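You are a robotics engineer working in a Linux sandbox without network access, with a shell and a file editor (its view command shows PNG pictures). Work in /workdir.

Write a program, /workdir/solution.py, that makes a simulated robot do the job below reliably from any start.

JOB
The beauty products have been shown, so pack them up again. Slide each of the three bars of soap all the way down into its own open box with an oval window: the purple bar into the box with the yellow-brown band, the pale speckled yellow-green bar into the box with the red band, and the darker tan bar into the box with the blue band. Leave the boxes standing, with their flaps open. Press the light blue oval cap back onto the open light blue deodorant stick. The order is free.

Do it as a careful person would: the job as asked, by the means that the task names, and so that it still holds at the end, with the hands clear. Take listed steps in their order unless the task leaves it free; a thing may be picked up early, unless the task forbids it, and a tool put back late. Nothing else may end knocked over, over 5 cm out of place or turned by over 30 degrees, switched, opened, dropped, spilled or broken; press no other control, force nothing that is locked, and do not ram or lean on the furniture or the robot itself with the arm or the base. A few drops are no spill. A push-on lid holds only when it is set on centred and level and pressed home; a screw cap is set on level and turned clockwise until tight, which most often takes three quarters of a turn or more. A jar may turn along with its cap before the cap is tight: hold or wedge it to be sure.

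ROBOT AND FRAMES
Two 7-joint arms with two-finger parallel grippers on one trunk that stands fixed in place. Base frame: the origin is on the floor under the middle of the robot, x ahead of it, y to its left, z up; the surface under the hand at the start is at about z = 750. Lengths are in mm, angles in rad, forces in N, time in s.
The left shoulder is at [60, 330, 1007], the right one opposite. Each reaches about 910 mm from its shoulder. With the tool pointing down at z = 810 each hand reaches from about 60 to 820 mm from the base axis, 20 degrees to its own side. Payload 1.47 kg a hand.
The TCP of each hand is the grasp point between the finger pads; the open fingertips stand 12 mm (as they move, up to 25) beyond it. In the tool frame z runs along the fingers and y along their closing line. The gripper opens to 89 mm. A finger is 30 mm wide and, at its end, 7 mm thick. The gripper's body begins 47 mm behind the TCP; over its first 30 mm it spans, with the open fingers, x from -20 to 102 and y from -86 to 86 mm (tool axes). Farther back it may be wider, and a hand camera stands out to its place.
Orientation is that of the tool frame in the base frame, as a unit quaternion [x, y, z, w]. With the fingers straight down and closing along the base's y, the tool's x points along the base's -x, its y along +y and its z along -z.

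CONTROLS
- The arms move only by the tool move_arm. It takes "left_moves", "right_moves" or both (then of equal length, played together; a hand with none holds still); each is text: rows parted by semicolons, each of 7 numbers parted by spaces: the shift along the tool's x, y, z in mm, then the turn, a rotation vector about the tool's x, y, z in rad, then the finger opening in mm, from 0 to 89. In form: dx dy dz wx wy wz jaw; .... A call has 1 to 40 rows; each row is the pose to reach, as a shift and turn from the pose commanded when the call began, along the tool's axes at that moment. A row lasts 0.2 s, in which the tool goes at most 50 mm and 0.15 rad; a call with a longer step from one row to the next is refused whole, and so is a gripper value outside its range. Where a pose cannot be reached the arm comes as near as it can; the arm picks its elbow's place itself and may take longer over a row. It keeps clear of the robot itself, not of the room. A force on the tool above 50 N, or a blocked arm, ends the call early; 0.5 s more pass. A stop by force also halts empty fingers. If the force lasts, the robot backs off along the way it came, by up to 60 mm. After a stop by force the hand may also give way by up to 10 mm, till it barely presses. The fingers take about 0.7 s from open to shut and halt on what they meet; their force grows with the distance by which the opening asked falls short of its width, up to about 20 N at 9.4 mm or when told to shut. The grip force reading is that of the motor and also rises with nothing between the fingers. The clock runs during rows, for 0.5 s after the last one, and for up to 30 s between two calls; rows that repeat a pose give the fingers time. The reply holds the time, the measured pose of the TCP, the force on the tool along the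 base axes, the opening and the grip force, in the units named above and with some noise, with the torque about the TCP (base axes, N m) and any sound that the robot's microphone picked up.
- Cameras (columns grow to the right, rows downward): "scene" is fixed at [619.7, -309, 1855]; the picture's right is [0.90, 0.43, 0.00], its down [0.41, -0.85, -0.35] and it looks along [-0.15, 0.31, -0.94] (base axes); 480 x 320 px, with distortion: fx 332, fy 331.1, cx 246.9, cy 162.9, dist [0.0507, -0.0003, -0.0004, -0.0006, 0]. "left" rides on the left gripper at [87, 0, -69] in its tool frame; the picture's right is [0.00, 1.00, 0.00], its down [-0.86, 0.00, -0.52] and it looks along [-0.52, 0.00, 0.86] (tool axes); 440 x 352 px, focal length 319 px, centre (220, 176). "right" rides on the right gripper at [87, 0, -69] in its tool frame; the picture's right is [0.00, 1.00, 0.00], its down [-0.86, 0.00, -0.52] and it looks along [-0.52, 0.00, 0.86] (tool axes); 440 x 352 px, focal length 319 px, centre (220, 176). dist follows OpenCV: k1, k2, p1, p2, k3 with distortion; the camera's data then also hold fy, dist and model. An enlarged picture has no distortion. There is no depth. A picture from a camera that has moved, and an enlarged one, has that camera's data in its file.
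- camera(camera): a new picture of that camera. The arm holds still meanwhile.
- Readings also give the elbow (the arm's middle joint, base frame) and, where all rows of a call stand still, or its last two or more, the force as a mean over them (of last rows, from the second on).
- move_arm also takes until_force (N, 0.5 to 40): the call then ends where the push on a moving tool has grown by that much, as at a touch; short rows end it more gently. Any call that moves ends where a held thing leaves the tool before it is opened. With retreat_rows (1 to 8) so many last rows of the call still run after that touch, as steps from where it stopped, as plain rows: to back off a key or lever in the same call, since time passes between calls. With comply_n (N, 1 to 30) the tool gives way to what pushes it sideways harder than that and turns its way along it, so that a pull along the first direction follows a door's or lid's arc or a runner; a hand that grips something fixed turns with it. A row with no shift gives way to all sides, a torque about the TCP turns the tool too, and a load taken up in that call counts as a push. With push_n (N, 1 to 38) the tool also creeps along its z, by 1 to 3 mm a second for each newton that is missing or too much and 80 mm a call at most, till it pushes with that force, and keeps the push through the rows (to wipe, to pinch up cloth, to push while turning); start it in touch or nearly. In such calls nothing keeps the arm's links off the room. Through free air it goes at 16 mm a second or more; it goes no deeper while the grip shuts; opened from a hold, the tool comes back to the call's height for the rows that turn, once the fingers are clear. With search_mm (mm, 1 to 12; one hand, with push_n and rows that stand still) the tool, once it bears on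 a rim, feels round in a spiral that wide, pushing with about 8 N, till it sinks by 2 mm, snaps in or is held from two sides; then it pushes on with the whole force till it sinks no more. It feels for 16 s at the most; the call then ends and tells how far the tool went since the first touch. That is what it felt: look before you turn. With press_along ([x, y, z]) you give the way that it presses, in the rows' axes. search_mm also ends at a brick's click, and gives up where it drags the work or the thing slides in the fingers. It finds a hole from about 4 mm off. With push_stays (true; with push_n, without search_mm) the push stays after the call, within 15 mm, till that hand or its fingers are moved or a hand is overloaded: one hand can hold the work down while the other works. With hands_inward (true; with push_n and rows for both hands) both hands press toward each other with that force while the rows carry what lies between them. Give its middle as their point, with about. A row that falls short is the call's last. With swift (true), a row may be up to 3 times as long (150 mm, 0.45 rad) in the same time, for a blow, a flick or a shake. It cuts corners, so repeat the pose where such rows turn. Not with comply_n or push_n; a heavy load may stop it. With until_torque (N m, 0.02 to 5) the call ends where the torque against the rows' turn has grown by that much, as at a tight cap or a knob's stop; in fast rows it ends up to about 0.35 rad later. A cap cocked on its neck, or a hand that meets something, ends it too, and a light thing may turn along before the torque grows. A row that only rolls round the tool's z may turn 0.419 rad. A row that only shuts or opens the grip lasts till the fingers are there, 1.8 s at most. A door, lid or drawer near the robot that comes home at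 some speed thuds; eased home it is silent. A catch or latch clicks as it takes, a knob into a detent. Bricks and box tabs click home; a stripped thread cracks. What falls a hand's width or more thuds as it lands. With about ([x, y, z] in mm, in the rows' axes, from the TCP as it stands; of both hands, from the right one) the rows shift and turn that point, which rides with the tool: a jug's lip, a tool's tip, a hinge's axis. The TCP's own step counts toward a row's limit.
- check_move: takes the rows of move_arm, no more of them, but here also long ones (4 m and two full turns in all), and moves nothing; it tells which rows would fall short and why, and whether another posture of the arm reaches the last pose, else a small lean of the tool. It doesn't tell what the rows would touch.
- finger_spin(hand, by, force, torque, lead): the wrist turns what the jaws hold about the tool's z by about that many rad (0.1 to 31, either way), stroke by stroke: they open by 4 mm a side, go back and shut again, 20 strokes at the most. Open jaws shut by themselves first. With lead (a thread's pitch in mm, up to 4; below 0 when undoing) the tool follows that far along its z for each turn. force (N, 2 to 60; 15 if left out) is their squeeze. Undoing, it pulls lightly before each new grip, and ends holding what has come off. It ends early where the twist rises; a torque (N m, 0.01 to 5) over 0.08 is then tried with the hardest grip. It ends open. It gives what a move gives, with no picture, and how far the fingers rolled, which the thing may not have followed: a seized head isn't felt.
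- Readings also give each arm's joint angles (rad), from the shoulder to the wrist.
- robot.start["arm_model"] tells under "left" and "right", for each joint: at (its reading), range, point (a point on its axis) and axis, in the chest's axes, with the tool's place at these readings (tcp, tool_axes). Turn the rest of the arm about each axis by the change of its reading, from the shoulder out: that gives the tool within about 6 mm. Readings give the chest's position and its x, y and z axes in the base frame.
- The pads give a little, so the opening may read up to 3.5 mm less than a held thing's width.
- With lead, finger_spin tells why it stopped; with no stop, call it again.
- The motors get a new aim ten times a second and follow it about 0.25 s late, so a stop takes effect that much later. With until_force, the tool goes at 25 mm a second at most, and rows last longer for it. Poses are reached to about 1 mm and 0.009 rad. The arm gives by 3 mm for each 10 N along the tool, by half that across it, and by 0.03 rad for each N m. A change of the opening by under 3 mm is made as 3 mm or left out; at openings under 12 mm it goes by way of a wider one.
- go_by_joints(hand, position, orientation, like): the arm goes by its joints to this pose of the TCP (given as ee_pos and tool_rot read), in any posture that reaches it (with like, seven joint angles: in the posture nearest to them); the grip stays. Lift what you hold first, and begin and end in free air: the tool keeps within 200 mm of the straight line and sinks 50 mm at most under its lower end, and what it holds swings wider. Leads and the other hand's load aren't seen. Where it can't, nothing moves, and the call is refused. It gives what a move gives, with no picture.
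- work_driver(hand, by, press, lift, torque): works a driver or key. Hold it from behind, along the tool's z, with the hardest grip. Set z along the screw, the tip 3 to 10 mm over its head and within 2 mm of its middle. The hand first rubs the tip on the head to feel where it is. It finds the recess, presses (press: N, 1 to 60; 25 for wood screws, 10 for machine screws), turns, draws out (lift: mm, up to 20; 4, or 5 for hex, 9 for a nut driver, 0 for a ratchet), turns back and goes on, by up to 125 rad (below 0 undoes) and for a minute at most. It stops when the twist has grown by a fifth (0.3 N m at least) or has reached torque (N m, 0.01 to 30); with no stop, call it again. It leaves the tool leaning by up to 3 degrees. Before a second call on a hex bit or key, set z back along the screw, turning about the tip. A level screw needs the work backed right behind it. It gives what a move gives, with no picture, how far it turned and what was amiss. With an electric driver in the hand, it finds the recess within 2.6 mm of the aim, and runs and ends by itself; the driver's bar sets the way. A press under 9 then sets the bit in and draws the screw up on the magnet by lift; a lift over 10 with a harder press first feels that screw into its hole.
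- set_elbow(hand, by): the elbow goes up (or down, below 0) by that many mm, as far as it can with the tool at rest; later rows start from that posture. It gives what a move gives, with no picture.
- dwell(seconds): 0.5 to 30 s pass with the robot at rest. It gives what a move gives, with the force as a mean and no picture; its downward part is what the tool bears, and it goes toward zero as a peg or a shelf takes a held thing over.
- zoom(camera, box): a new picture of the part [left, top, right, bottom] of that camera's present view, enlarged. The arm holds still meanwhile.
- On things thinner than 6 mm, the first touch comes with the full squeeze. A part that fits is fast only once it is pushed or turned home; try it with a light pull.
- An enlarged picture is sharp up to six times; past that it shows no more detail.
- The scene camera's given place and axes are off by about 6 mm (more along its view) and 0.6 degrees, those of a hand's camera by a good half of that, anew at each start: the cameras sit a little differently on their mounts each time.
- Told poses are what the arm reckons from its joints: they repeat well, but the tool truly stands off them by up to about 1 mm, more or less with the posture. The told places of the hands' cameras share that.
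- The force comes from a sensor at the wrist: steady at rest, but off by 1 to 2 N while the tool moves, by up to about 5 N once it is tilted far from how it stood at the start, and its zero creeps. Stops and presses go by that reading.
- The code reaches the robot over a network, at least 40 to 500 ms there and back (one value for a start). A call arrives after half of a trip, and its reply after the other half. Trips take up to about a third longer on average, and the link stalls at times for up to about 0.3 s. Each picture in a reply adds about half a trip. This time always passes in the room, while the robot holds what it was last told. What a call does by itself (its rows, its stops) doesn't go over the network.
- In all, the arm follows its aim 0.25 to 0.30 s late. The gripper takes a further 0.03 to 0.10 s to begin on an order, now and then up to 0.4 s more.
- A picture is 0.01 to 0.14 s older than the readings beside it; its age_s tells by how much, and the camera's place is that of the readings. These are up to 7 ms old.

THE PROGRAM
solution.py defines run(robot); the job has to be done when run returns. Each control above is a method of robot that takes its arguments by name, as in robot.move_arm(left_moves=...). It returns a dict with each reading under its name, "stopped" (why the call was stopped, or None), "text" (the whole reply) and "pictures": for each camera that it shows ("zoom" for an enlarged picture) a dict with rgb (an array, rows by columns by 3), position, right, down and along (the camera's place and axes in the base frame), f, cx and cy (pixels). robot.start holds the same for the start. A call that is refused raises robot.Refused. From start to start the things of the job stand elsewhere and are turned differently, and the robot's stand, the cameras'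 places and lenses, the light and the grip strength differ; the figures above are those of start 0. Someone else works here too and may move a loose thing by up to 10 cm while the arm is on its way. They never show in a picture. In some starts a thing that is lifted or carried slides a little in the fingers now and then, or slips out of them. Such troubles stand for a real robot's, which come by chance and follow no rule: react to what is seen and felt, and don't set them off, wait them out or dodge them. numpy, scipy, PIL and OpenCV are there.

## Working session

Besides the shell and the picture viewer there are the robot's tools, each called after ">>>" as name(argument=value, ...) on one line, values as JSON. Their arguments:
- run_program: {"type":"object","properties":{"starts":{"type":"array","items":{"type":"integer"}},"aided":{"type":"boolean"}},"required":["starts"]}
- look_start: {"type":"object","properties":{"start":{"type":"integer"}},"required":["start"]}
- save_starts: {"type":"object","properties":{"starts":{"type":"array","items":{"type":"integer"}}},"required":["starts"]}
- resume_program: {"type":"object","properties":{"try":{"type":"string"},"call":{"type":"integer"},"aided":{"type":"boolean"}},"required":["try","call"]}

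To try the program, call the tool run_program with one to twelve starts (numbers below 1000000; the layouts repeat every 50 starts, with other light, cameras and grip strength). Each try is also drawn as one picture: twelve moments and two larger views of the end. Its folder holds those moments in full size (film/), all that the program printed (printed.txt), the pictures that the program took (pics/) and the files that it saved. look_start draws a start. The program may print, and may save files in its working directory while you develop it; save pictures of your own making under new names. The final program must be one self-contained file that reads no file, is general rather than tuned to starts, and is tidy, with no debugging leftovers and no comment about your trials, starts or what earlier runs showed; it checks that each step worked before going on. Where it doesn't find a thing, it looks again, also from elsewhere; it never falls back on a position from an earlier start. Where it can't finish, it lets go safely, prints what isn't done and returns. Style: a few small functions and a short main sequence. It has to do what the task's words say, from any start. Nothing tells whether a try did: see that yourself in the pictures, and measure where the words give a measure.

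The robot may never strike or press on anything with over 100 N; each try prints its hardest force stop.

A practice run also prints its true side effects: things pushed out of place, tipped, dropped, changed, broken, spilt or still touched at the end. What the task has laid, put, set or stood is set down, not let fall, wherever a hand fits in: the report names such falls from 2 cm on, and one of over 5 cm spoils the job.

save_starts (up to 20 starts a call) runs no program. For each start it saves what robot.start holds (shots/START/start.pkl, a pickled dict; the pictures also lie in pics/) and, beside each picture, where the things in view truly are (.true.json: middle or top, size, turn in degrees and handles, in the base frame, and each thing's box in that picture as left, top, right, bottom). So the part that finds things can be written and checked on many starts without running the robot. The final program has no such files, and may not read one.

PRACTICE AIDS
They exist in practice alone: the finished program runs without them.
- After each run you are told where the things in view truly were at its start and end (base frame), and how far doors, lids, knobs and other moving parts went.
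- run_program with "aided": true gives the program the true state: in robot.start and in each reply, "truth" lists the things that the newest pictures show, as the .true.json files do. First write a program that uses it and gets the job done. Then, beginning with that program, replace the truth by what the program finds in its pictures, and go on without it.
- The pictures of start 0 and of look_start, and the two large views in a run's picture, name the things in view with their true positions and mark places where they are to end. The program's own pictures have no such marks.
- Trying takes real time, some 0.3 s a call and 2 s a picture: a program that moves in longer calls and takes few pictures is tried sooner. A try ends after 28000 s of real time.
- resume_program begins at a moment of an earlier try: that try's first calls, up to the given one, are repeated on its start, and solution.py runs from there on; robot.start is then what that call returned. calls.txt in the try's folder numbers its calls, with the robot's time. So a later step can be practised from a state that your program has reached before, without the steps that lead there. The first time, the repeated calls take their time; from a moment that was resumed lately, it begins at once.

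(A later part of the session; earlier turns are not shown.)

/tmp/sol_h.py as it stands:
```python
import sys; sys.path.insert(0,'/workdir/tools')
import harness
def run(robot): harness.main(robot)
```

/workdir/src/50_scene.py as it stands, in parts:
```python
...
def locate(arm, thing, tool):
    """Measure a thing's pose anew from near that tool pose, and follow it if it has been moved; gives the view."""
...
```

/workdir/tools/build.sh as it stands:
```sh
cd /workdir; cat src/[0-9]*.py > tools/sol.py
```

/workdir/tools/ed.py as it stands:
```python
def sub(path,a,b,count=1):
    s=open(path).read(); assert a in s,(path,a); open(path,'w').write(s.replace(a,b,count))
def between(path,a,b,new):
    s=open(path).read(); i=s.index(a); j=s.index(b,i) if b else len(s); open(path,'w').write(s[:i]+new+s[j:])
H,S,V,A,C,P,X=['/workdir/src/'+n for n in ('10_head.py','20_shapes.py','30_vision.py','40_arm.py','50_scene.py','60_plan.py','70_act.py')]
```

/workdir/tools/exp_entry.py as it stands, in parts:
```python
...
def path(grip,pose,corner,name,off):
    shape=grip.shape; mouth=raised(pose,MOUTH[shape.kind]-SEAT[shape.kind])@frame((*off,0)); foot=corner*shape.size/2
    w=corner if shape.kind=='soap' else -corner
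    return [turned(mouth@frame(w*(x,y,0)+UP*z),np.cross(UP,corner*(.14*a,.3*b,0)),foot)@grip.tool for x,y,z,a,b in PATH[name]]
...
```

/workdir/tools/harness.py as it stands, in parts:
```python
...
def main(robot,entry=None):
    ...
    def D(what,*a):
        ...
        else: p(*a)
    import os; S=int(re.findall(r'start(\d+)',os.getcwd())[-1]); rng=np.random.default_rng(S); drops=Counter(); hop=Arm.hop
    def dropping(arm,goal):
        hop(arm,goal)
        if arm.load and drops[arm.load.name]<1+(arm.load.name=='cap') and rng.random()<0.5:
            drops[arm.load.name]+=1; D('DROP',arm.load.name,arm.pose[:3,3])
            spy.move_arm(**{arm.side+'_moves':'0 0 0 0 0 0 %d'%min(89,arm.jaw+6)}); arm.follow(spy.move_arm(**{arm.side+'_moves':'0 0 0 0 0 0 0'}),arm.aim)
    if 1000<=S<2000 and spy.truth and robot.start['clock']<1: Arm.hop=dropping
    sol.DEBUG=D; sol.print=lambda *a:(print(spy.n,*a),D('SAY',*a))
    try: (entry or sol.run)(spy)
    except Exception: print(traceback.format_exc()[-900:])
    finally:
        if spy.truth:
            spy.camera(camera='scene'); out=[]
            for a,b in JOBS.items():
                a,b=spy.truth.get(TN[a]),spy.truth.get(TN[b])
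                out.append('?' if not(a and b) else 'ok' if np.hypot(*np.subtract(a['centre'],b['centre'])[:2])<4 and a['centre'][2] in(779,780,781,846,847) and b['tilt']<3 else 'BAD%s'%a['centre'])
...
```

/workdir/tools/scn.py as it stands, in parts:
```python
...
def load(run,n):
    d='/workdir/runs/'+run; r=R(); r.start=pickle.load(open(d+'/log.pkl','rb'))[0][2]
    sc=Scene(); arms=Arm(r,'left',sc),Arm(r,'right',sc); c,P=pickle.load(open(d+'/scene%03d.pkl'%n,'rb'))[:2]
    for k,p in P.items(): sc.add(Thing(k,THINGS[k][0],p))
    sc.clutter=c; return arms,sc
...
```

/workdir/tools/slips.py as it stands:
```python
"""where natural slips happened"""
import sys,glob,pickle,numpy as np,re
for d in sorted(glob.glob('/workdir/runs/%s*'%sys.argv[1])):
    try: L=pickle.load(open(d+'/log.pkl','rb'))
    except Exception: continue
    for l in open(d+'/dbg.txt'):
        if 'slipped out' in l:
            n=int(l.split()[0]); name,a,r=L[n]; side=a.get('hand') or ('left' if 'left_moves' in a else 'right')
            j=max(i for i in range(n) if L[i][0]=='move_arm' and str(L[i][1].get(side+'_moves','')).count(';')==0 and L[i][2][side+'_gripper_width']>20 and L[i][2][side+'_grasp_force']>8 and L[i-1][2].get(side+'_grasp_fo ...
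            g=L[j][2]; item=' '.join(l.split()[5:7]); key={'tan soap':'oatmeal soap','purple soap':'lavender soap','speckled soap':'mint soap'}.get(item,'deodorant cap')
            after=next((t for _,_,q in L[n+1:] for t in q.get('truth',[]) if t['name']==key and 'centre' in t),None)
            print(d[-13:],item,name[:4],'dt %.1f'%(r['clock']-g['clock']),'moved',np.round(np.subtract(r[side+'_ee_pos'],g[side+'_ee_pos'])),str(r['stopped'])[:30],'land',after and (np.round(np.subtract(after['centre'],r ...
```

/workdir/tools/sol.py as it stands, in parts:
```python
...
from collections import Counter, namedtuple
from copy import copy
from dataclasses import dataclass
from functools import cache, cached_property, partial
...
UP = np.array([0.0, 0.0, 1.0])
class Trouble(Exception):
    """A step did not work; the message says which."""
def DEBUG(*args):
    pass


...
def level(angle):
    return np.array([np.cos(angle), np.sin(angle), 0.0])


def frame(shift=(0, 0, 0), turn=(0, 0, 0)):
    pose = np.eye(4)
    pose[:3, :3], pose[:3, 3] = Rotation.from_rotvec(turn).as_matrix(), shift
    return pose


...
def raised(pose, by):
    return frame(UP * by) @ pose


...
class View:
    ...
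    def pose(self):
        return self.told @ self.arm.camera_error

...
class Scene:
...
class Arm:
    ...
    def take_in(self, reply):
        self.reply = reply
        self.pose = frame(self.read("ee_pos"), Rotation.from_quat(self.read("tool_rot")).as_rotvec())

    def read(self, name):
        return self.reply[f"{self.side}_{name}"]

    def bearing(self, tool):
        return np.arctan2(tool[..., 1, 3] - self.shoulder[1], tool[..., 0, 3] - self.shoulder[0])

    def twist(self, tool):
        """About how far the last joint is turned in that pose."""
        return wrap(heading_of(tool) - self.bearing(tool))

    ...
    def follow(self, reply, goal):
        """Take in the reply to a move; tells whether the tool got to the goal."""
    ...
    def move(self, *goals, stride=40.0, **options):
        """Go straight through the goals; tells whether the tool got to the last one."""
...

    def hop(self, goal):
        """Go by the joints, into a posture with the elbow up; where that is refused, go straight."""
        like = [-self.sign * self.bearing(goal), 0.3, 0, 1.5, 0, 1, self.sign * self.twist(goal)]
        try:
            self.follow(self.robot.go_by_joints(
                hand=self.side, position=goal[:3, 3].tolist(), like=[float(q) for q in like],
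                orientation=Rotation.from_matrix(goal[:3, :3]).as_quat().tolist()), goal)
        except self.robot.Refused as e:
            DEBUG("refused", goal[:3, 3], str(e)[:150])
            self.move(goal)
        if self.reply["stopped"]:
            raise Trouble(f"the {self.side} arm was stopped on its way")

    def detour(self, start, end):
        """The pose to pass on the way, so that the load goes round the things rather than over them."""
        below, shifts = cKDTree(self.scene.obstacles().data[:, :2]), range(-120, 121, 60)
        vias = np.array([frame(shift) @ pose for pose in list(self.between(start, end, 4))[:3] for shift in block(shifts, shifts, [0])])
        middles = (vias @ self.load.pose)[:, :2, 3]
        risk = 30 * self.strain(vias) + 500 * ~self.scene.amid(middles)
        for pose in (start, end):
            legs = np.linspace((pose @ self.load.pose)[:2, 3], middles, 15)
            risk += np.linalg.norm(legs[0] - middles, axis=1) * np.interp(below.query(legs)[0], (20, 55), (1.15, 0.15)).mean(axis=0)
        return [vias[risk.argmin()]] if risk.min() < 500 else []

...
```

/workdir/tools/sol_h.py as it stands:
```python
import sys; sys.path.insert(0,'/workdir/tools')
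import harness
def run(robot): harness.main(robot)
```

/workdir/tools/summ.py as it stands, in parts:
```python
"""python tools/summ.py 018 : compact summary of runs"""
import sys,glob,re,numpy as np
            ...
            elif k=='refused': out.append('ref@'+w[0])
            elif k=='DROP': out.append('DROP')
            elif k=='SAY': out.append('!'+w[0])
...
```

```bash
cd /workdir && sh tools/build.sh && sed -n '355,360p' runs/030_start2140/calls.txt; cat > solution.py <<'EOF'
import sys; sys.path.insert(0,'/workdir/tools')
from sol import *
np.set_printoptions(precision=2,suppress=True)
def run(robot):
    scene=Scene(); arm=Arm(robot,'left',scene)
    print(arm.pose[:3,3], arm.read('joint angles'))
    start=arm.pose
    def attempt(label,goal,like=None):
        like=like or [-arm.sign*arm.bearing(goal),0.3,0,1.5,0,1,arm.sign*arm.twist(goal)]
        try:
            r=robot.go_by_joints(hand='left',position=goal[:3,3].tolist(),like=[float(q) for q in like],orientation=Rotation.from_matrix(goal[:3,:3]).as_quat().tolist())
            arm.take_in(r); print(label,'ok',r['clock'],arm.read('joint angles'),arm.read('gripper_width')); return True
        except robot.Refused as e: print(label,'refused',str(e)[:40])
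    goal=frame((85,-86,0))@start
    attempt('same',goal) or attempt('+60',raised(goal,60)) or attempt('+120',raised(goal,120)) or attempt('+200',raised(goal,200)) or attempt('up',raised(start,150)) or attempt('here',start)
    attempt('next',frame((170,-172,0))@start)
EOF
```

```text
355 662.4 s move_arm
356 662.5 s zoom
357 664.9 s move_arm
358 666.2 s move_arm
359 667.8 s move_arm
360 669.3 s move_arm
```

>>> resume_program(try="030_start2140", call=358, aided=true)

```text
start 2140: the program ran to its end; ended at 672 s after 2 calls; force stops 0; side effects: deodorant/cap is still touched; picture: runs/033_start2140/film.png
truly, at the start (base frame, mm): lavender soap middle [289.0, -180.0, 778.0], turned 88.0 degrees; lavender soap box top [518.0, 95.0, 752.0], turned 151.0 degrees; mint soap middle [430.0, -224.0, 778.0], turned 90.0 degrees; mint soap box top [782.0, 47.0, 752.0], turned 132.0 degrees; oatmeal soap middle [429.0, 284.0, 778.0], turned -110.0 degrees; oatmeal soap box top [567.0, 236.0, 752.0], turned 90.0 degrees; deodorant stick middle [716.0, -37.0, 802.0], turned 19.0 degrees; lavender soap box flap middle [503.0, 68.0, 823.0], turned to 160.0 degrees (shut 0.0, open 160.0); perfume vial middle [571.0, -207.0, 758.0], turned -93.0 degrees; perfume sample box flap middle [573.0, -261.0, 759.0], turned to 0.0 degrees (shut 0.0, open 160.0); oatmeal soap box flap middle [536.0, 236.0, 823.0], turned to 160.0 degrees (shut 0.0, open 160.0); perfume cap middle [615.0, -209.0, 758.0], turned -93.0 degrees; citrus perfume spray head middle [618.0, -209.0, 758.0], slid to -0.0 (shut 0.0, open 2.0); perfume sample box middle [613.0, -263.0, 759.0], turned 87.0 degrees; face sponge box flap middle [735.0, -197.0, 854.0], turned to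 -0.0 degrees (shut 0.0, open 160.0); yellow cage hook middle [556.0, -394.0, 813.0], turned to -0.0 degrees (shut 0.0, open 80.0)
truly, at the end (base frame, mm): lavender soap middle [520.0, 92.0, 780.0], turned 153.0 degrees; lavender soap box top [520.0, 92.0, 752.0], turned 152.0 degrees; mint soap middle [782.0, 51.0, 780.0], turned 134.0 degrees; mint soap box top [781.0, 51.0, 752.0], turned 134.0 degrees; oatmeal soap middle [569.0, 235.0, 780.0], turned 90.0 degrees; oatmeal soap box top [569.0, 234.0, 752.0], turned 90.0 degrees; deodorant stick middle [716.0, -37.0, 802.0], turned 19.0 degrees; deodorant cap middle [654.0, 67.0, 902.0], turned -90.0 degrees; mint soap box flap middle [758.0, 29.0, 823.0], turned to 160.0 degrees (shut 0.0, open 160.0); lavender soap box flap middle [505.0, 65.0, 823.0], turned to 160.0 degrees (shut 0.0, open 160.0); mint soap box middle [781.0, 51.0, 783.0], turned 134.0 degrees; lavender soap box middle [520.0, 92.0, 783.0], turned 152.0 degrees; face oil box flap middle [828.0, 171.0, 844.0], turned to -0.0 degrees (shut 0.0, open 160.0); oatmeal soap box flap middle [538.0, 234.0, 823.0], turned to 160.0 degrees (shut 0.0, open 160.0); oil dropper middle [800.0, 209.0, 802.0], turned -76.0 degrees; oatmeal soap box middle [569.0, 234.0, 783.0], turned 90.0 degrees
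truly, parts that move: lavender soap box flap turns from 0 (shut) to 160 (open) degrees: 160 at the start, 160 to 160 on the way, 160 at the end; perfume sample box flap turns from 0 (shut) to 160 (open) degrees: 0 at the start, 0 to 0 on the way, 0 at the end; oatmeal soap box flap turns from 0 (shut) to 160 (open) degrees: 160 at the start, 160 to 160 on the way, 160 at the end; citrus perfume spray head slides from 0 (shut) to 2 (open) mm: -0 at the start, -0 to -0 on the way, -0 at the end; face sponge box flap turns from 0 (shut) to 160 (open) degrees: -0 at the start, -0 to -0 on the way, -0 at the end; yellow cage hook turns from 0 (shut) to 80 (open) degrees: -0 at the start, -0 to -0 on the way, -0 at the end; yellow cage lid turns from 0 (shut) to 105 (open) degrees: -0 at the start, -0 to -0 on the way, -0 at the end; black cage lid turns from 0 (shut) to 105 (open) degrees: -0 at the start, -0 to -0 on the way, -0 at the end
[479.2 238.  922.2] [-0.852, -0.487, 0.845, 2.766, -1.215, -0.332, 1.398]
same ok 669.5 [0.353, 0.028, -0.066, 2.344, -1.567, 0.185, 1.761] 56.8
next ok 671.6 [1.014, 0.401, -0.654, 2.021, -0.85, 0.119, 1.286] 56.8
```

```bash
cd /workdir && python - <<'EOF'
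import pickle
L=pickle.load(open('runs/030_start2140/log.pkl','rb'))
G=[(list(L[i][2]['left_ee_pos']),list(L[i][2]['left_tool_rot'])) for i in (359,360,362)]
s=open('solution.py').read()
i=s.index("    goal=frame((85")
s=s[:i]+f"""    for p,q in {G}:
        goal=frame(p,Rotation.from_quat(q).as_rotvec())
        attempt('same',goal) or attempt('+40',raised(goal,40)) or attempt('+80',raised(goal,80)) or attempt('+120',raised(goal,120)) or attempt('+200',raised(goal,200))
"""
open('solution.py','w').write(s); print(G)
EOF
```

```text
[([564.3, 152.0, 923.7], [0.911, -0.149, 0.379, 0.061]), ([648.8, 66.9, 922.9], [0.879, -0.287, 0.362, 0.118]), ([686.4, 22.7, 923.1], [0.781, -0.496, 0.322, 0.203])]
```

>>> resume_program(try="030_start2140", call=358, aided=true)

```text
start 2140: the program ran to its end; ended at 676 s after 4 calls; force stops 0; side effects: deodorant/cap is still touched; picture: runs/034_start2140/film.png
truly, at the start (base frame, mm): lavender soap middle [289.0, -180.0, 778.0], turned 88.0 degrees; lavender soap box top [518.0, 95.0, 752.0], turned 151.0 degrees; mint soap middle [430.0, -224.0, 778.0], turned 90.0 degrees; mint soap box top [782.0, 47.0, 752.0], turned 132.0 degrees; oatmeal soap middle [429.0, 284.0, 778.0], turned -110.0 degrees; oatmeal soap box top [567.0, 236.0, 752.0], turned 90.0 degrees; deodorant stick middle [716.0, -37.0, 802.0], turned 19.0 degrees; lavender soap box flap middle [503.0, 68.0, 823.0], turned to 160.0 degrees (shut 0.0, open 160.0); perfume vial middle [571.0, -207.0, 758.0], turned -93.0 degrees; perfume sample box flap middle [573.0, -261.0, 759.0], turned to 0.0 degrees (shut 0.0, open 160.0); oatmeal soap box flap middle [536.0, 236.0, 823.0], turned to 160.0 degrees (shut 0.0, open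 160.0); perfume cap middle [615.0, -209.0, 758.0], turned -93.0 degrees; citrus perfume spray head middle [618.0, -209.0, 758.0], slid to -0.0 (shut 0.0, open 2.0); perfume sample box middle [613.0, -263.0, 759.0], turned 87.0 degrees; face sponge box flap middle [735.0, -197.0, 854.0], turned to -0.0 degrees (shut 0.0, open 160.0); yellow cage hook middle [556.0, -394.0, 813.0], turned to -0.0 degrees (shut 0.0, open 80.0)
truly, at the end (base frame, mm): lavender soap middle [520.0, 92.0, 780.0], turned 153.0 degrees; mint soap middle [782.0, 51.0, 780.0], turned 134.0 degrees; oatmeal soap middle [569.0, 235.0, 780.0], turned 90.0 degrees; deodorant stick middle [716.0, -37.0, 802.0], turned 19.0 degrees; deodorant cap middle [689.0, 19.0, 903.0], turned -153.0 degrees; mint soap box flap middle [758.0, 29.0, 823.0], turned to 160.0 degrees (shut 0.0, open 160.0); mint soap box middle [781.0, 51.0, 783.0], turned 134.0 degrees; lavender soap box flap middle [505.0, 65.0, 823.0], turned to 160.0 degrees (shut 0.0, open 160.0); face oil box flap middle [828.0, 171.0, 844.0], turned to -0.0 degrees (shut 0.0, open 160.0); lavender soap box middle [520.0, 92.0, 783.0], turned 152.0 degrees; face sponge box flap middle [735.0, -197.0, 854.0], turned to -0.0 degrees (shut 0.0, open 160.0); face oil box middle [828.0, 171.0, 796.0], turned -81.0 degrees; oil dropper middle [800.0, 209.0, 802.0], turned -76.0 degrees; face sponge middle [807.0, -133.0, 765.0]; face sponge box middle [732.0, -198.0, 809.0], turned -80.0 degrees; face oil bottle middle [800.0, 209.0, 780.0], turned -76.0 degrees
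truly, parts that move: lavender soap box flap turns from 0 (shut) to 160 (open) degrees: 160 at the start, 160 to 160 on the way, 160 at the end; perfume sample box flap turns from 0 (shut) to 160 (open) degrees: 0 at the start, 0 to 0 on the way, 0 at the end; oatmeal soap box flap turns from 0 (shut) to 160 (open) degrees: 160 at the start, 160 to 160 on the way, 160 at the end; citrus perfume spray head slides from 0 (shut) to 2 (open) mm: -0 at the start, -0 to -0 on the way, -0 at the end; face sponge box flap turns from 0 (shut) to 160 (open) degrees: -0 at the start, -0 to -0 on the way, -0 at the end; yellow cage hook turns from 0 (shut) to 80 (open) degrees: -0 at the start, -0 to -0 on the way, -0 at the end; mint soap box flap turns from 0 (shut) to 160 (open) degrees: 160 at the start, 160 to 160 on the way, 160 at the end; face oil box flap turns from 0 (shut) to 160 (open) degrees: -0 at the start, -0 to -0 on the way, -0 at the end
[479.2 238.  922.2] [-0.852, -0.487, 0.845, 2.766, -1.215, -0.332, 1.398]
same refused it found no way there; nothing moved
+40 ok 669.7 [-0.232, -0.073, 0.684, 2.503, 0.595, -0.103, -0.468] 56.8
same ok 672.3 [-0.422, 0.508, 0.763, 2.04, -0.953, 0.0, 0.464] 56.8
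same ok 676.0 [-0.115, 0.595, 0.59, 1.714, 0.606, 0.415, -1.328] 56.8
```

```bash
cd /workdir && python - <<'EOF'
import sys; sys.path.insert(0,'tools')
from ed import *
between(A,"    def hop(self, goal):","    def detour(",'''    def hop(self, goal):
        """Go by the joints, into a posture with the elbow up; where that is refused, go higher, or else straight."""
        like = [-self.sign * self.bearing(goal), 0.3, 0, 1.5, 0, 1, self.sign * self.twist(goal)]
        for pose in (goal, raised(goal, 40), raised(goal, 80)):
            with suppress(self.robot.Refused):
                self.follow(self.robot.go_by_joints(
                    hand=self.side, position=pose[:3, 3].tolist(), like=[float(q) for q in like],
                    orientation=Rotation.from_matrix(pose[:3, :3]).as_quat().tolist()), pose)
                break
            DEBUG("refused", pose[:3, 3])
        else:
            self.move(goal)
        if self.reply["stopped"]:
            raise Trouble(f"the {self.side} arm was stopped on its way")

''')
sub(H,"from copy import copy\n","from contextlib import suppress\nfrom copy import copy\n")
sub('tools/harness.py',"    sol.DEBUG=D;","""    locate=sol.locate; seen=Counter()
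    def displaced(arm,thing,tool):
        seen[thing.name]+=1
        if seen[thing.name]==1 and rng.random()<0.7:
            old=thing.pose; d=level(rng.uniform(0,7))*rng.uniform(25,100); thing.pose=frame(d)@old@frame(turn=UP*rng.uniform(-.5,.5)); tool=thing.pose@np.linalg.inv(old)@tool; D('MOVED',thing.name,d)
        return locate(arm,thing,tool)
    if 4000<=S<5000: sol.locate=displaced
    sol.DEBUG=D;""")
sub('tools/summ.py',"elif k=='DROP': out.append('DROP')","elif k in('DROP','MOVED'): out.append(k+'@'+w[0])")
EOF
sh tools/build.sh; cp tools/sol_h.py solution.py; python -c "
import sys; sys.path.insert(0,'tools'); import harness"
```

```text
(no output)
```

>>> run_program(starts=[4010,4011,4013,4014,4015,4016,4017,4021], aided=true)

```text
start 4010: the program ran to its end; ended at 486 s after 253 calls; force stops 0; side effects: none; picture: runs/035_start4010/film.png
truly, at the start (base frame, mm): lavender soap middle [489.0, -282.0, 778.0], turned -32.0 degrees; lavender soap box top [767.0, -108.0, 752.0], turned 39.0 degrees; mint soap middle [338.0, -60.0, 778.0], turned -30.0 degrees; mint soap box top [615.0, -190.0, 752.0], turned 13.0 degrees; oatmeal soap middle [373.0, 123.0, 778.0], turned -148.0 degrees; oatmeal soap box top [644.0, 2.0, 752.0], turned 89.0 degrees; deodorant stick middle [737.0, 38.0, 802.0], turned 86.0 degrees; deodorant cap middle [570.0, 190.0, 767.0], turned -90.0 degrees; oatmeal soap box flap middle [613.0, 2.0, 823.0], turned to 160.0 degrees (shut 0.0, open 160.0); mint soap box flap middle [608.0, -160.0, 823.0], turned to 160.0 degrees (shut 0.0, open 160.0); oatmeal soap box middle [644.0, 2.0, 783.0], turned 89.0 degrees; mint soap box middle [615.0, -190.0, 783.0], turned 13.0 degrees; body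 butter jar lid middle [717.0, 260.0, 808.0], turned -76.0 degrees; perfume vial middle [621.0, -257.0, 758.0], turned -93.0 degrees; body butter jar middle [717.0, 260.0, 780.0], turned -76.0 degrees; perfume sample box flap middle [623.0, -311.0, 759.0], turned to 0.0 degrees (shut 0.0, open 160.0)
truly, at the end (base frame, mm): lavender soap middle [767.0, -108.0, 780.0], turned 39.0 degrees; lavender soap box top [767.0, -108.0, 752.0], turned 39.0 degrees; mint soap middle [615.0, -190.0, 780.0], turned 13.0 degrees; oatmeal soap middle [644.0, 1.0, 780.0], turned -91.0 degrees; deodorant stick middle [737.0, 38.0, 802.0], turned 86.0 degrees
truly, parts that move: oatmeal soap box flap turns from 0 (shut) to 160 (open) degrees: 160 at the start, 160 to 160 on the way, 160 at the end; mint soap box flap turns from 0 (shut) to 160 (open) degrees: 160 at the start, 160 to 160 on the way, 160 at the end; perfume sample box flap turns from 0 (shut) to 160 (open) degrees: 0 at the start, 0 to 0 on the way, 0 at the end; yellow cage hook turns from 0 (shut) to 80 (open) degrees: -0 at the start, -0 to -0 on the way, -0 at the end; yellow cage lid turns from 0 (shut) to 105 (open) degrees: -0 at the start, -0 to -0 on the way, -0 at the end; lavender soap box flap turns from 0 (shut) to 160 (open) degrees: 160 at the start, 160 to 160 on the way, 160 at the end; face oil box flap turns from 0 (shut) to 160 (open) degrees: -0 at the start, -0 to -0 on the way, -0 at the end; mirror head turns from 0 (shut) to 35 (open) degrees: 0 at the start, 0 to 0 on the way, 0 at the end
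ok ok ok ok cpu 146

start 4011: the program ran to its end; ended at 648 s after 333 calls; force stops 0; side effects: none; picture: runs/035_start4011/film.png
truly, at the start (base frame, mm): lavender soap middle [423.0, 78.0, 778.0], turned -121.0 degrees; lavender soap box top [622.0, 56.0, 752.0], turned -82.0 degrees; mint soap middle [305.0, -361.0, 778.0], turned -82.0 degrees; mint soap box top [746.0, 33.0, 752.0], turned -54.0 degrees; oatmeal soap middle [468.0, 188.0, 778.0], turned 135.0 degrees; oatmeal soap box top [520.0, 39.0, 752.0], turned 81.0 degrees; deodorant stick middle [788.0, -50.0, 802.0], turned 12.0 degrees; oatmeal soap box flap middle [489.0, 44.0, 823.0], turned to 160.0 degrees (shut 0.0, open 160.0); deodorant cap middle [570.0, 190.0, 767.0], turned -90.0 degrees; oatmeal soap box middle [520.0, 39.0, 783.0], turned 81.0 degrees; perfume vial middle [621.0, -257.0, 758.0], turned -93.0 degrees; lavender soap box flap middle [653.0, 60.0, 823.0], turned to 160.0 degrees (shut 0.0, open 160.0); lavender soap box middle [622.0, 56.0, 783.0], turned -82.0 degrees; perfume sample box flap middle [623.0, -311.0, 759.0], turned to 0.0 degrees (shut 0.0, open 160.0); perfume cap middle [665.0, -259.0, 758.0], turned -93.0 degrees; body butter jar lid middle [717.0, 260.0, 808.0], turned -76.0 degrees
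truly, at the end (base frame, mm): lavender soap middle [621.0, 55.0, 780.0], turned -82.0 degrees; mint soap middle [745.0, 32.0, 780.0], turned -54.0 degrees; mint soap box top [744.0, 31.0, 752.0], turned -54.0 degrees; oatmeal soap middle [520.0, 39.0, 780.0], turned 81.0 degrees; oatmeal soap box top [520.0, 40.0, 752.0], turned 81.0 degrees; deodorant stick middle [789.0, -49.0, 802.0], turned 12.0 degrees
truly, parts that move: oatmeal soap box flap turns from 0 (shut) to 160 (open) degrees: 160 at the start, 160 to 160 on the way, 160 at the end; lavender soap box flap turns from 0 (shut) to 160 (open) degrees: 160 at the start, 160 to 160 on the way, 160 at the end; perfume sample box flap turns from 0 (shut) to 160 (open) degrees: 0 at the start, 0 to 0 on the way, 0 at the end; yellow cage lid turns from 0 (shut) to 105 (open) degrees: -0 at the start, -0 to -0 on the way, -0 at the end; black cage lid turns from 0 (shut) to 105 (open) degrees: -0 at the start, -0 to -0 on the way, -0 at the end; mint soap box flap turns from 0 (shut) to 160 (open) degrees: 160 at the start, 160 to 160 on the way, 160 at the end; face oil box flap turns from 0 (shut) to 160 (open) degrees: -0 at the start, -0 to -0 on the way, -0 at the end; mirror head turns from 0 (shut) to 35 (open) degrees: 0 at the start, 0 to 0 on the way, 0 at the end
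153 the stick is not where it was
ok ok ok ok cpu 184

start 4013: the program ran to its end; ended at 667 s after 323 calls; force stops 0; side effects: none; picture: runs/035_start4013/film.png
truly, at the start (base frame, mm): lavender soap middle [323.0, 11.0, 778.0], turned 49.0 degrees; lavender soap box top [664.0, -120.0, 752.0], turned -80.0 degrees; mint soap middle [442.0, -216.0, 778.0], turned -30.0 degrees; mint soap box top [526.0, -97.0, 752.0], turned 18.0 degrees; oatmeal soap middle [285.0, 249.0, 778.0], turned -53.0 degrees; oatmeal soap box top [489.0, 11.0, 752.0], turned 127.0 degrees; deodorant stick middle [785.0, -158.0, 802.0], turned 61.0 degrees; perfume vial middle [571.0, -307.0, 758.0], turned -93.0 degrees; mint soap box flap middle [516.0, -68.0, 823.0], turned to 160.0 degrees (shut 0.0, open 160.0); perfume sample box flap middle [573.0, -361.0, 759.0], turned to 0.0 degrees (shut 0.0, open 160.0); mint soap box middle [526.0, -97.0, 783.0], turned 18.0 degrees; perfume cap middle [615.0, -309.0, 758.0], turned -93.0 degrees; citrus perfume spray head middle [618.0, -309.0, 758.0], slid to -0.0 (shut 0.0, open 2.0); oatmeal soap box flap middle [464.0, -8.0, 823.0], turned to 160.0 degrees (shut 0.0, open 160.0); perfume sample box middle [613.0, -363.0, 759.0], turned 87.0 degrees; deodorant cap middle [520.0, 140.0, 767.0], turned -90.0 degrees
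truly, at the end (base frame, mm): lavender soap middle [662.0, -121.0, 780.0], turned 100.0 degrees; lavender soap box top [662.0, -120.0, 752.0], turned -80.0 degrees; mint soap middle [528.0, -100.0, 780.0], turned 17.0 degrees; mint soap box top [527.0, -100.0, 752.0], turned 18.0 degrees; oatmeal soap middle [490.0, 10.0, 780.0], turned -52.0 degrees; oatmeal soap box top [490.0, 11.0, 752.0], turned 127.0 degrees; deodorant stick middle [786.0, -158.0, 802.0], turned 61.0 degrees
truly, parts that move: mint soap box flap turns from 0 (shut) to 160 (open) degrees: 160 at the start, 160 to 160 on the way, 160 at the end; perfume sample box flap turns from 0 (shut) to 160 (open) degrees: 0 at the start, 0 to 0 on the way, 0 at the end; citrus perfume spray head slides from 0 (shut) to 2 (open) mm: -0 at the start, -0 to -0 on the way, -0 at the end; oatmeal soap box flap turns from 0 (shut) to 160 (open) degrees: 160 at the start, 160 to 160 on the way, 160 at the end; face sponge box flap turns from 0 (shut) to 160 (open) degrees: -0 at the start, -0 to -0 on the way, -0 at the end; yellow cage lid turns from 0 (shut) to 105 (open) degrees: -0 at the start, -0 to -0 on the way, -0 at the end; black cage lid turns from 0 (shut) to 105 (open) degrees: -0 at the start, -0 to -0 on the way, -0 at the end; lavender soap box flap turns from 0 (shut) to 160 (open) degrees: 160 at the start, 160 to 160 on the way, 160 at the end
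151 the yellow-brown box is not where it was
ok ok ok ok cpu 222

start 4014: the program ran to its end; ended at 696 s after 366 calls; force stops 0; side effects: none; picture: runs/035_start4014/film.png
truly, at the start (base frame, mm): lavender soap middle [374.0, 189.0, 778.0], turned -62.0 degrees; mint soap middle [346.0, -227.0, 778.0], turned -84.0 degrees; mint soap box top [516.0, -105.0, 752.0], turned -45.0 degrees; oatmeal soap middle [489.0, 341.0, 778.0], turned 56.0 degrees; oatmeal soap box top [465.0, 50.0, 752.0], turned -94.0 degrees; deodorant stick middle [583.0, 191.0, 802.0], turned -109.0 degrees; mint soap box flap middle [538.0, -83.0, 823.0], turned to 160.0 degrees (shut 0.0, open 160.0); mint soap box middle [516.0, -105.0, 783.0], turned -45.0 degrees; oatmeal soap box flap middle [496.0, 48.0, 823.0], turned to 160.0 degrees (shut 0.0, open 160.0); deodorant cap middle [520.0, 190.0, 767.0], turned -90.0 degrees; oatmeal soap box middle [465.0, 50.0, 783.0], turned -94.0 degrees; perfume vial middle [571.0, -257.0, 758.0], turned -93.0 degrees; body butter jar lid middle [667.0, 260.0, 808.0], turned -76.0 degrees; perfume cap middle [615.0, -259.0, 758.0], turned -93.0 degrees; perfume sample box flap middle [573.0, -311.0, 759.0], turned to 0.0 degrees (shut 0.0, open 160.0); face sponge box flap middle [735.0, -247.0, 854.0], turned to -0.0 degrees (shut 0.0, open 160.0)
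truly, at the end (base frame, mm): lavender soap middle [778.0, -35.0, 780.0], turned -169.0 degrees; mint soap middle [513.0, -109.0, 780.0], turned -45.0 degrees; oatmeal soap middle [465.0, 49.0, 780.0], turned -94.0 degrees; deodorant stick middle [583.0, 192.0, 802.0], turned -109.0 degrees
truly, parts that move: mint soap box flap turns from 0 (shut) to 160 (open) degrees: 160 at the start, 160 to 160 on the way, 160 at the end; oatmeal soap box flap turns from 0 (shut) to 160 (open) degrees: 160 at the start, 160 to 160 on the way, 160 at the end; perfume sample box flap turns from 0 (shut) to 160 (open) degrees: 0 at the start, 0 to 0 on the way, 0 at the end; face sponge box flap turns from 0 (shut) to 160 (open) degrees: -0 at the start, -0 to -0 on the way, -0 at the end; yellow cage lid turns from 0 (shut) to 105 (open) degrees: -0 at the start, -0 to -0 on the way, -0 at the end; face oil box flap turns from 0 (shut) to 160 (open) degrees: -0 at the start, -0 to -0 on the way, -0 at the end; lavender soap box flap turns from 0 (shut) to 160 (open) degrees: 160 at the start, 160 to 160 on the way, 160 at the end; mirror head turns from 0 (shut) to 35 (open) degrees: 0 at the start, 0 to 0 on the way, 0 at the end
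187 the purple soap has slipped out of the fingers
280 the purple soap would not go to the yellow-brown box in this grip
305 the right arm did not get where it was sent
ok ok ok ok cpu 192

start 4015: the program ran to its end; ended at 647 s after 314 calls; force stops 0; side effects: none; picture: runs/035_start4015/film.png
truly, at the start (base frame, mm): lavender soap middle [332.0, -18.0, 778.0], turned 130.0 degrees; lavender soap box top [598.0, -127.0, 752.0], turned -110.0 degrees; mint soap middle [252.0, -147.0, 778.0], turned 127.0 degrees; mint soap box top [425.0, -39.0, 752.0], turned -128.0 degrees; oatmeal soap middle [330.0, 319.0, 778.0], turned 66.0 degrees; oatmeal soap box top [598.0, 112.0, 752.0], turned 29.0 degrees; deodorant stick middle [708.0, -75.0, 802.0], turned 124.0 degrees; mint soap box flap middle [449.0, -58.0, 823.0], turned to 160.0 degrees (shut 0.0, open 160.0); lavender soap box flap middle [627.0, -137.0, 823.0], turned to 160.0 degrees (shut 0.0, open 160.0); mint soap box middle [425.0, -39.0, 783.0], turned -128.0 degrees; perfume vial middle [521.0, -257.0, 758.0], turned -93.0 degrees; deodorant cap middle [470.0, 190.0, 767.0], turned -90.0 degrees; lavender soap box middle [598.0, -127.0, 783.0], turned -110.0 degrees; face sponge box flap middle [685.0, -247.0, 854.0], turned to -0.0 degrees (shut 0.0, open 160.0); oatmeal soap box flap middle [583.0, 139.0, 823.0], turned to 160.0 degrees (shut 0.0, open 160.0); perfume sample box flap middle [523.0, -311.0, 759.0], turned to 0.0 degrees (shut 0.0, open 160.0)
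truly, at the end (base frame, mm): lavender soap middle [597.0, -127.0, 780.0], turned 71.0 degrees; mint soap middle [425.0, -38.0, 780.0], turned -128.0 degrees; oatmeal soap middle [599.0, 112.0, 780.0], turned 30.0 degrees; deodorant stick middle [708.0, -75.0, 802.0], turned 124.0 degrees; silk hydrangea bunch middle [682.0, -519.0, 876.0], turned -90.0 degrees; black cage lid middle [575.0, -550.0, 844.0], turned to -0.0 degrees (shut 0.0, open 105.0); yellow cage lid middle [545.0, -448.0, 835.0], turned to -0.0 degrees (shut 0.0, open 105.0)
truly, parts that move: mint soap box flap turns from 0 (shut) to 160 (open) degrees: 160 at the start, 160 to 160 on the way, 160 at the end; lavender soap box flap turns from 0 (shut) to 160 (open) degrees: 160 at the start, 160 to 160 on the way, 160 at the end; face sponge box flap turns from 0 (shut) to 160 (open) degrees: -0 at the start, -0 to -0 on the way, -0 at the end; oatmeal soap box flap turns from 0 (shut) to 160 (open) degrees: 160 at the start, 159.8 to 160 on the way, 159.9 at the end; perfume sample box flap turns from 0 (shut) to 160 (open) degrees: 0 at the start, 0 to 0 on the way, 0 at the end; yellow cage lid turns from 0 (shut) to 105 (open) degrees: -0 at the start, -0 to -0 on the way, -0 at the end; black cage lid turns from 0 (shut) to 105 (open) degrees: -0 at the start, -0 to -0 on the way, -0 at the end; face oil box flap turns from 0 (shut) to 160 (open) degrees: -0 at the start, -0 to -0 on the way, -0 at the end
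227 the stick is not where it was
ok ok ok ok cpu 157

start 4016: the program ran to its end; ended at 1844 s after 887 calls; force stops 0; side effects: none; picture: runs/035_start4016/film.png
truly, at the start (base frame, mm): lavender soap middle [411.0, -91.0, 778.0], turned -122.0 degrees; lavender soap box top [725.0, -58.0, 752.0], turned 54.0 degrees; mint soap middle [329.0, -265.0, 778.0], turned -73.0 degrees; mint soap box top [479.0, -290.0, 752.0], turned -84.0 degrees; oatmeal soap middle [431.0, 132.0, 778.0], turned 130.0 degrees; oatmeal soap box top [492.0, -100.0, 752.0], turned -113.0 degrees; deodorant stick middle [814.0, -17.0, 802.0], turned 148.0 degrees; mint soap box flap middle [510.0, -287.0, 823.0], turned to 160.0 degrees (shut 0.0, open 160.0); oatmeal soap box flap middle [520.0, -112.0, 823.0], turned to 160.0 degrees (shut 0.0, open 160.0); mint soap box middle [479.0, -290.0, 783.0], turned -84.0 degrees; oatmeal soap box middle [492.0, -100.0, 783.0], turned -113.0 degrees; perfume vial middle [571.0, -257.0, 758.0], turned -93.0 degrees; perfume sample box flap middle [573.0, -311.0, 759.0], turned to 0.0 degrees (shut 0.0, open 160.0); deodorant cap middle [520.0, 190.0, 767.0], turned -90.0 degrees; perfume cap middle [615.0, -259.0, 758.0], turned -93.0 degrees; citrus perfume spray head middle [618.0, -259.0, 758.0], slid to -0.0 (shut 0.0, open 2.0)
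truly, at the end (base frame, mm): lavender soap middle [724.0, -57.0, 780.0], turned -127.0 degrees; mint soap middle [479.0, -290.0, 780.0], turned -84.0 degrees; oatmeal soap middle [482.0, -99.0, 780.0], turned -116.0 degrees; oatmeal soap box top [481.0, -100.0, 752.0], turned -117.0 degrees; deodorant stick middle [815.0, -18.0, 802.0], turned 149.0 degrees
truly, parts that move: mint soap box flap turns from 0 (shut) to 160 (open) degrees: 160 at the start, 160 to 160 on the way, 160 at the end; oatmeal soap box flap turns from 0 (shut) to 160 (open) degrees: 160 at the start, 160 to 160 on the way, 160 at the end; perfume sample box flap turns from 0 (shut) to 160 (open) degrees: 0 at the start, 0 to 0 on the way, 0 at the end; citrus perfume spray head slides from 0 (shut) to 2 (open) mm: -0 at the start, -0 to -0 on the way, -0 at the end; yellow cage hook turns from 0 (shut) to 80 (open) degrees: -0 at the start, -0 to -0 on the way, -0 at the end; yellow cage lid turns from 0 (shut) to 105 (open) degrees: -0 at the start, -0 to -0 on the way, -0 at the end; black cage lid turns from 0 (shut) to 105 (open) degrees: -0 at the start, -0 to -0 on the way, -0 at the end; lavender soap box flap turns from 0 (shut) to 160 (open) degrees: 160 at the start, 160 to 160 on the way, 160 at the end
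116 the purple soap has slipped out of the fingers
183 the tan soap has slipped out of the fingers
248 the speckled soap has slipped out of the fingers
394 the blue box is not where it was
468 the tan soap has slipped out of the fingers
525 the tan soap has slipped out of the fingers
580 the tan soap has slipped out of the fingers
636 the tan soap has slipped out of the fingers
699 the yellow-brown box is not where it was
848 the tan soap caught on the blue box
856 the tan soap caught on the blue box
864 the tan soap caught on the blue box
ok ok ok ok cpu 612

start 4017: the program ran to its end; ended at 598 s after 310 calls; force stops 0; side effects: none; picture: runs/035_start4017/film.png
truly, at the start (base frame, mm): lavender soap middle [260.0, -249.0, 778.0], turned 122.0 degrees; lavender soap box top [699.0, -42.0, 752.0], turned -16.0 degrees; mint soap middle [399.0, -263.0, 778.0], turned -156.0 degrees; mint soap box top [462.0, 32.0, 752.0], turned -88.0 degrees; oatmeal soap middle [335.0, 145.0, 778.0], turned 15.0 degrees; oatmeal soap box top [589.0, 49.0, 752.0], turned -160.0 degrees; deodorant stick middle [620.0, 140.0, 802.0], turned 161.0 degrees; mint soap box flap middle [493.0, 33.0, 823.0], turned to 160.0 degrees (shut 0.0, open 160.0); mint soap box middle [462.0, 32.0, 783.0], turned -88.0 degrees; oatmeal soap box flap middle [600.0, 20.0, 823.0], turned to 160.0 degrees (shut 0.0, open 160.0); perfume vial middle [521.0, -257.0, 758.0], turned -93.0 degrees; perfume cap middle [565.0, -259.0, 758.0], turned -93.0 degrees; citrus perfume spray head middle [568.0, -259.0, 758.0], slid to -0.0 (shut 0.0, open 2.0); face sponge box flap middle [685.0, -247.0, 854.0], turned to -0.0 degrees (shut 0.0, open 160.0); perfume sample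 box flap middle [523.0, -311.0, 759.0], turned to 0.0 degrees (shut 0.0, open 160.0); oatmeal soap box middle [589.0, 49.0, 783.0], turned -160.0 degrees
truly, at the end (base frame, mm): lavender soap middle [699.0, -43.0, 780.0], turned -15.0 degrees; lavender soap box top [700.0, -44.0, 752.0], turned -16.0 degrees; mint soap middle [459.0, 32.0, 780.0], turned -87.0 degrees; mint soap box top [460.0, 31.0, 752.0], turned -88.0 degrees; oatmeal soap middle [589.0, 50.0, 780.0], turned 19.0 degrees; deodorant stick middle [620.0, 140.0, 802.0], turned 160.0 degrees; silk hydrangea bunch middle [683.0, -518.0, 876.0], turned -90.0 degrees; black cage lid middle [575.0, -550.0, 844.0], turned to -0.0 degrees (shut 0.0, open 105.0); yellow cage lid middle [545.0, -448.0, 835.0], turned to -0.0 degrees (shut 0.0, open 105.0)
truly, parts that move: mint soap box flap turns from 0 (shut) to 160 (open) degrees: 160 at the start, 160 to 160 on the way, 160 at the end; oatmeal soap box flap turns from 0 (shut) to 160 (open) degrees: 160 at the start, 160 to 160 on the way, 160 at the end; citrus perfume spray head slides from 0 (shut) to 2 (open) mm: -0 at the start, -0 to -0 on the way, -0 at the end; face sponge box flap turns from 0 (shut) to 160 (open) degrees: -0 at the start, -0 to -0 on the way, -0 at the end; perfume sample box flap turns from 0 (shut) to 160 (open) degrees: 0 at the start, 0 to 0 on the way, 0 at the end; yellow cage lid turns from 0 (shut) to 105 (open) degrees: -0 at the start, -0 to -0 on the way, -0 at the end; lavender soap box flap turns from 0 (shut) to 160 (open) degrees: 160 at the start, 160 to 160 on the way, 160 at the end; face oil box flap turns from 0 (shut) to 160 (open) degrees: -0 at the start, -0 to -0 on the way, -0 at the end
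189 the stick is not where it was
ok ok ok ok cpu 171

start 4021: the program ran to its end; ended at 1189 s after 517 calls; force stops 0; side effects: none; picture: runs/035_start4021/film.png
truly, at the start (base frame, mm): lavender soap middle [285.0, -134.0, 778.0], turned -69.0 degrees; lavender soap box top [520.0, 48.0, 752.0], turned -134.0 degrees; mint soap middle [472.0, -155.0, 778.0], turned 91.0 degrees; mint soap box top [673.0, -169.0, 752.0], turned -140.0 degrees; oatmeal soap middle [383.0, 134.0, 778.0], turned 107.0 degrees; oatmeal soap box top [728.0, -6.0, 752.0], turned 38.0 degrees; deodorant stick middle [838.0, -27.0, 802.0], turned -177.0 degrees; lavender soap box flap middle [542.0, 26.0, 823.0], turned to 160.0 degrees (shut 0.0, open 160.0); deodorant cap middle [520.0, 140.0, 767.0], turned -90.0 degrees; lavender soap box middle [520.0, 48.0, 783.0], turned -134.0 degrees; body butter jar lid middle [667.0, 210.0, 808.0], turned -76.0 degrees; perfume vial middle [571.0, -307.0, 758.0], turned -93.0 degrees; body butter jar middle [667.0, 210.0, 780.0], turned -76.0 degrees; perfume sample box flap middle [573.0, -361.0, 759.0], turned to 0.0 degrees (shut 0.0, open 160.0); oatmeal soap box flap middle [709.0, 18.0, 823.0], turned to 160.0 degrees (shut 0.0, open 160.0); mint soap box flap middle [693.0, -193.0, 823.0], turned to 160.0 degrees (shut 0.0, open 160.0)
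truly, at the end (base frame, mm): lavender soap middle [520.0, 48.0, 780.0], turned 46.0 degrees; lavender soap box top [519.0, 47.0, 752.0], turned -134.0 degrees; mint soap middle [672.0, -168.0, 780.0], turned 39.0 degrees; oatmeal soap middle [727.0, -7.0, 780.0], turned 37.0 degrees
truly, parts that move: lavender soap box flap turns from 0 (shut) to 160 (open) degrees: 160 at the start, 160 to 160 on the way, 160 at the end; perfume sample box flap turns from 0 (shut) to 160 (open) degrees: 0 at the start, 0 to 0 on the way, 0 at the end; oatmeal soap box flap turns from 0 (shut) to 160 (open) degrees: 160 at the start, 160 to 160 on the way, 160 at the end; mint soap box flap turns from 0 (shut) to 160 (open) degrees: 160 at the start, 160 to 160 on the way, 160 at the end; yellow cage lid turns from 0 (shut) to 105 (open) degrees: -0 at the start, -0 to -0 on the way, -0 at the end; face oil box flap turns from 0 (shut) to 160 (open) degrees: -0 at the start, -0 to -0 on the way, -0 at the end; mirror head turns from 0 (shut) to 35 (open) degrees: 0 at the start, 0 to 0 on the way, 0 at the end; face sponge box flap turns from 0 (shut) to 160 (open) degrees: -0 at the start, -0 to -0 on the way, -0 at the end
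126 the red box is not where it was
248 the blue box is not where it was
366 the yellow-brown box is not where it was
ok ok ok ok cpu 345
```

```bash
cd /workdir; python tools/summ.py 035_start4016 | cut -c1-260; python tools/summ.py 035_start4014 | cut -c1-260; python tools/slips.py 035 2>&1 | tail -12 | cut -c1-200
```

```text
035_start4016 t1834 ferr 8.9 .12/.86 .0/.98 -.18/.95 .58/.83 .23/1.01 .01/1.01 -.04/1.0 .21/1.0 -.01/1.01 -.05/1.0 .28/1.0 .0/1.01 -.04/1.0 .02/1.01 .29/1.0 -.05/1.0 .13/.82 -.19/.93 .51/.82 .02/1.0 .23/1.0 .23/1.0 .02/1.01 .02/1.01 .23/1.01 .24/1.01 -.06/1.01
 101 pur:rT15(0.0+0.1) MOVED@102 locate0.14@107 !116 
 169 tan:rT0(0.1+0.0) MOVED@170 locate0.52@173 MOVED@182 !183 
 236 spe:rT0(0.1+0.2) MOVED@237 locate0.07@239 !248 
 299 spe:lT30(0.1+0.1) held0.74@311 MOVED@312 held0.75@314 slid@314 locate0.17@315 slid@318 e[0.4 0.9 -1.9] in1 p[-0.1] 
 334 cap:lT30(1.1+1.0) MOVED@335 locate0.26@338 MOVED@347 locate0.11@354 e[-0.6 0.4 -0.6] in0 p p[0.4] 
 373 tan:rT0(0.1+6.2) slid@392 locate0.08@393 !394 WRONG(red box vs mint soap box [-8.4 0.2 0.6] dyaw -0.0 tilt 0) 
 457 tan:rT15(0.0+0.1) !468 
 515 tan:rT15(0.0+0.1) !525 
 571 tan:lT0(0.1+0.1) !580 
 625 tan:rT30(0.1+0.2) !636 
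 680 pur:rT30(0.1+0.1) MOVED@692 locate0.19@698 !699 WRONG(red box vs mint soap box [-8.9 -1.4 0.6] dyaw 0.6 tilt 0) 
 765 pur:lE30(0.4+0.4) e[-0.4 0.5 -0.6] in1 p[0.3] 
 804 tan:l_E-32>552,36(0.4+0.0) 
 828 tan:lT0(0.2+0.1) e[0.7 0.6 -0.2] in31 !848 slid@851 e[0.5 -0.4 0.1] in26 !856 e[0.9 -0.6 -0.2] in27 !864 e[1.5 -0.3 -0.7] in1 p[-0.4]
035_start4014 t686 ferr 1.1 -.15/.95 .49/.84 .13/.93 .2/1.0 -.03/.99 .0/1.01 .16/1.0  low 0.84@46 
 97 spe:lT0(0.0+0.0) MOVED@98 locate0.00@101 MOVED@110 locate0.12@115 e[0.5 0.4 -1. ] in1 p[-0.1] 
 134 tan:lT15(0.1+0.1) MOVED@144 locate0.33@150 e[0.7 1.1 -0.8] in0 p[0.] 
 169 pur:rT30(0.2+0.1) MOVED@170 locate0.51@177 held0.74@185 MOVED@186 !187 
 223 cap:lE30(0.4+0.4) MOVED@224 locate0.00@227 e[0.6 -0.2 -1.6] in1 psnap p[0.5] 
 256 pur:rT45(0.8+1.4) held0.77@268 slid@275 locate0.13@276 !280 
 289 pur:rT45(0.4+21.3) ref@299 ref@299 ref@299 ref@300 ref@300 ref@300 ref@301 ref@301 ref@301 slid@303 !305 ref@305 ref@305 ref@305 ref@306 ref@306 ref@306 ref@307 ref@307 ref@307 
 314 pur:lT45(1.0+21.7) e[0.8 -0.2 -0.4] in0
035_start4014 purple soap move dt 4.1 moved [ -0.  -1. 135.] stopped in row 3 (right hand): land (array([0., 1.]), 778.0, 0)
035_start4016 purple soap move dt 2.3 moved [-0. -0. 43.] stopped in row 5 (right hand): land (array([-5., -8.]), 778.0, 0)
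035_start4016 tan soap move dt 3.9 moved [ -1.   1. 135.] stopped in row 3 (right hand): land (array([4., 4.]), 778.0, 0)
035_start4016 speckled soap move dt 2.9 moved [-1.  0. 44.] stopped in row 5 (right hand): land (array([3., 2.]), 778.0, 0)
035_start4016 tan soap move dt 4.6 moved [ -0.   1. 136.] stopped in row 3 (right hand): land (array([18., 18.]), 778.0, 0)
035_start4016 tan soap move dt 2.9 moved [ 0. -0. 43.] stopped in row 5 (right hand): land (array([-4., -4.]), 778.0, 0)
035_start4016 tan soap move dt 2.6 moved [ 0. -0. 44.] stopped in row 5 (left hand):  land (array([-2.,  0.]), 778.0, 0)
035_start4016 tan soap move dt 4.5 moved [ -1.  -0. 135.] stopped in row 3 (right hand): land (array([-23.,  50.]), 762.0, 90)
```

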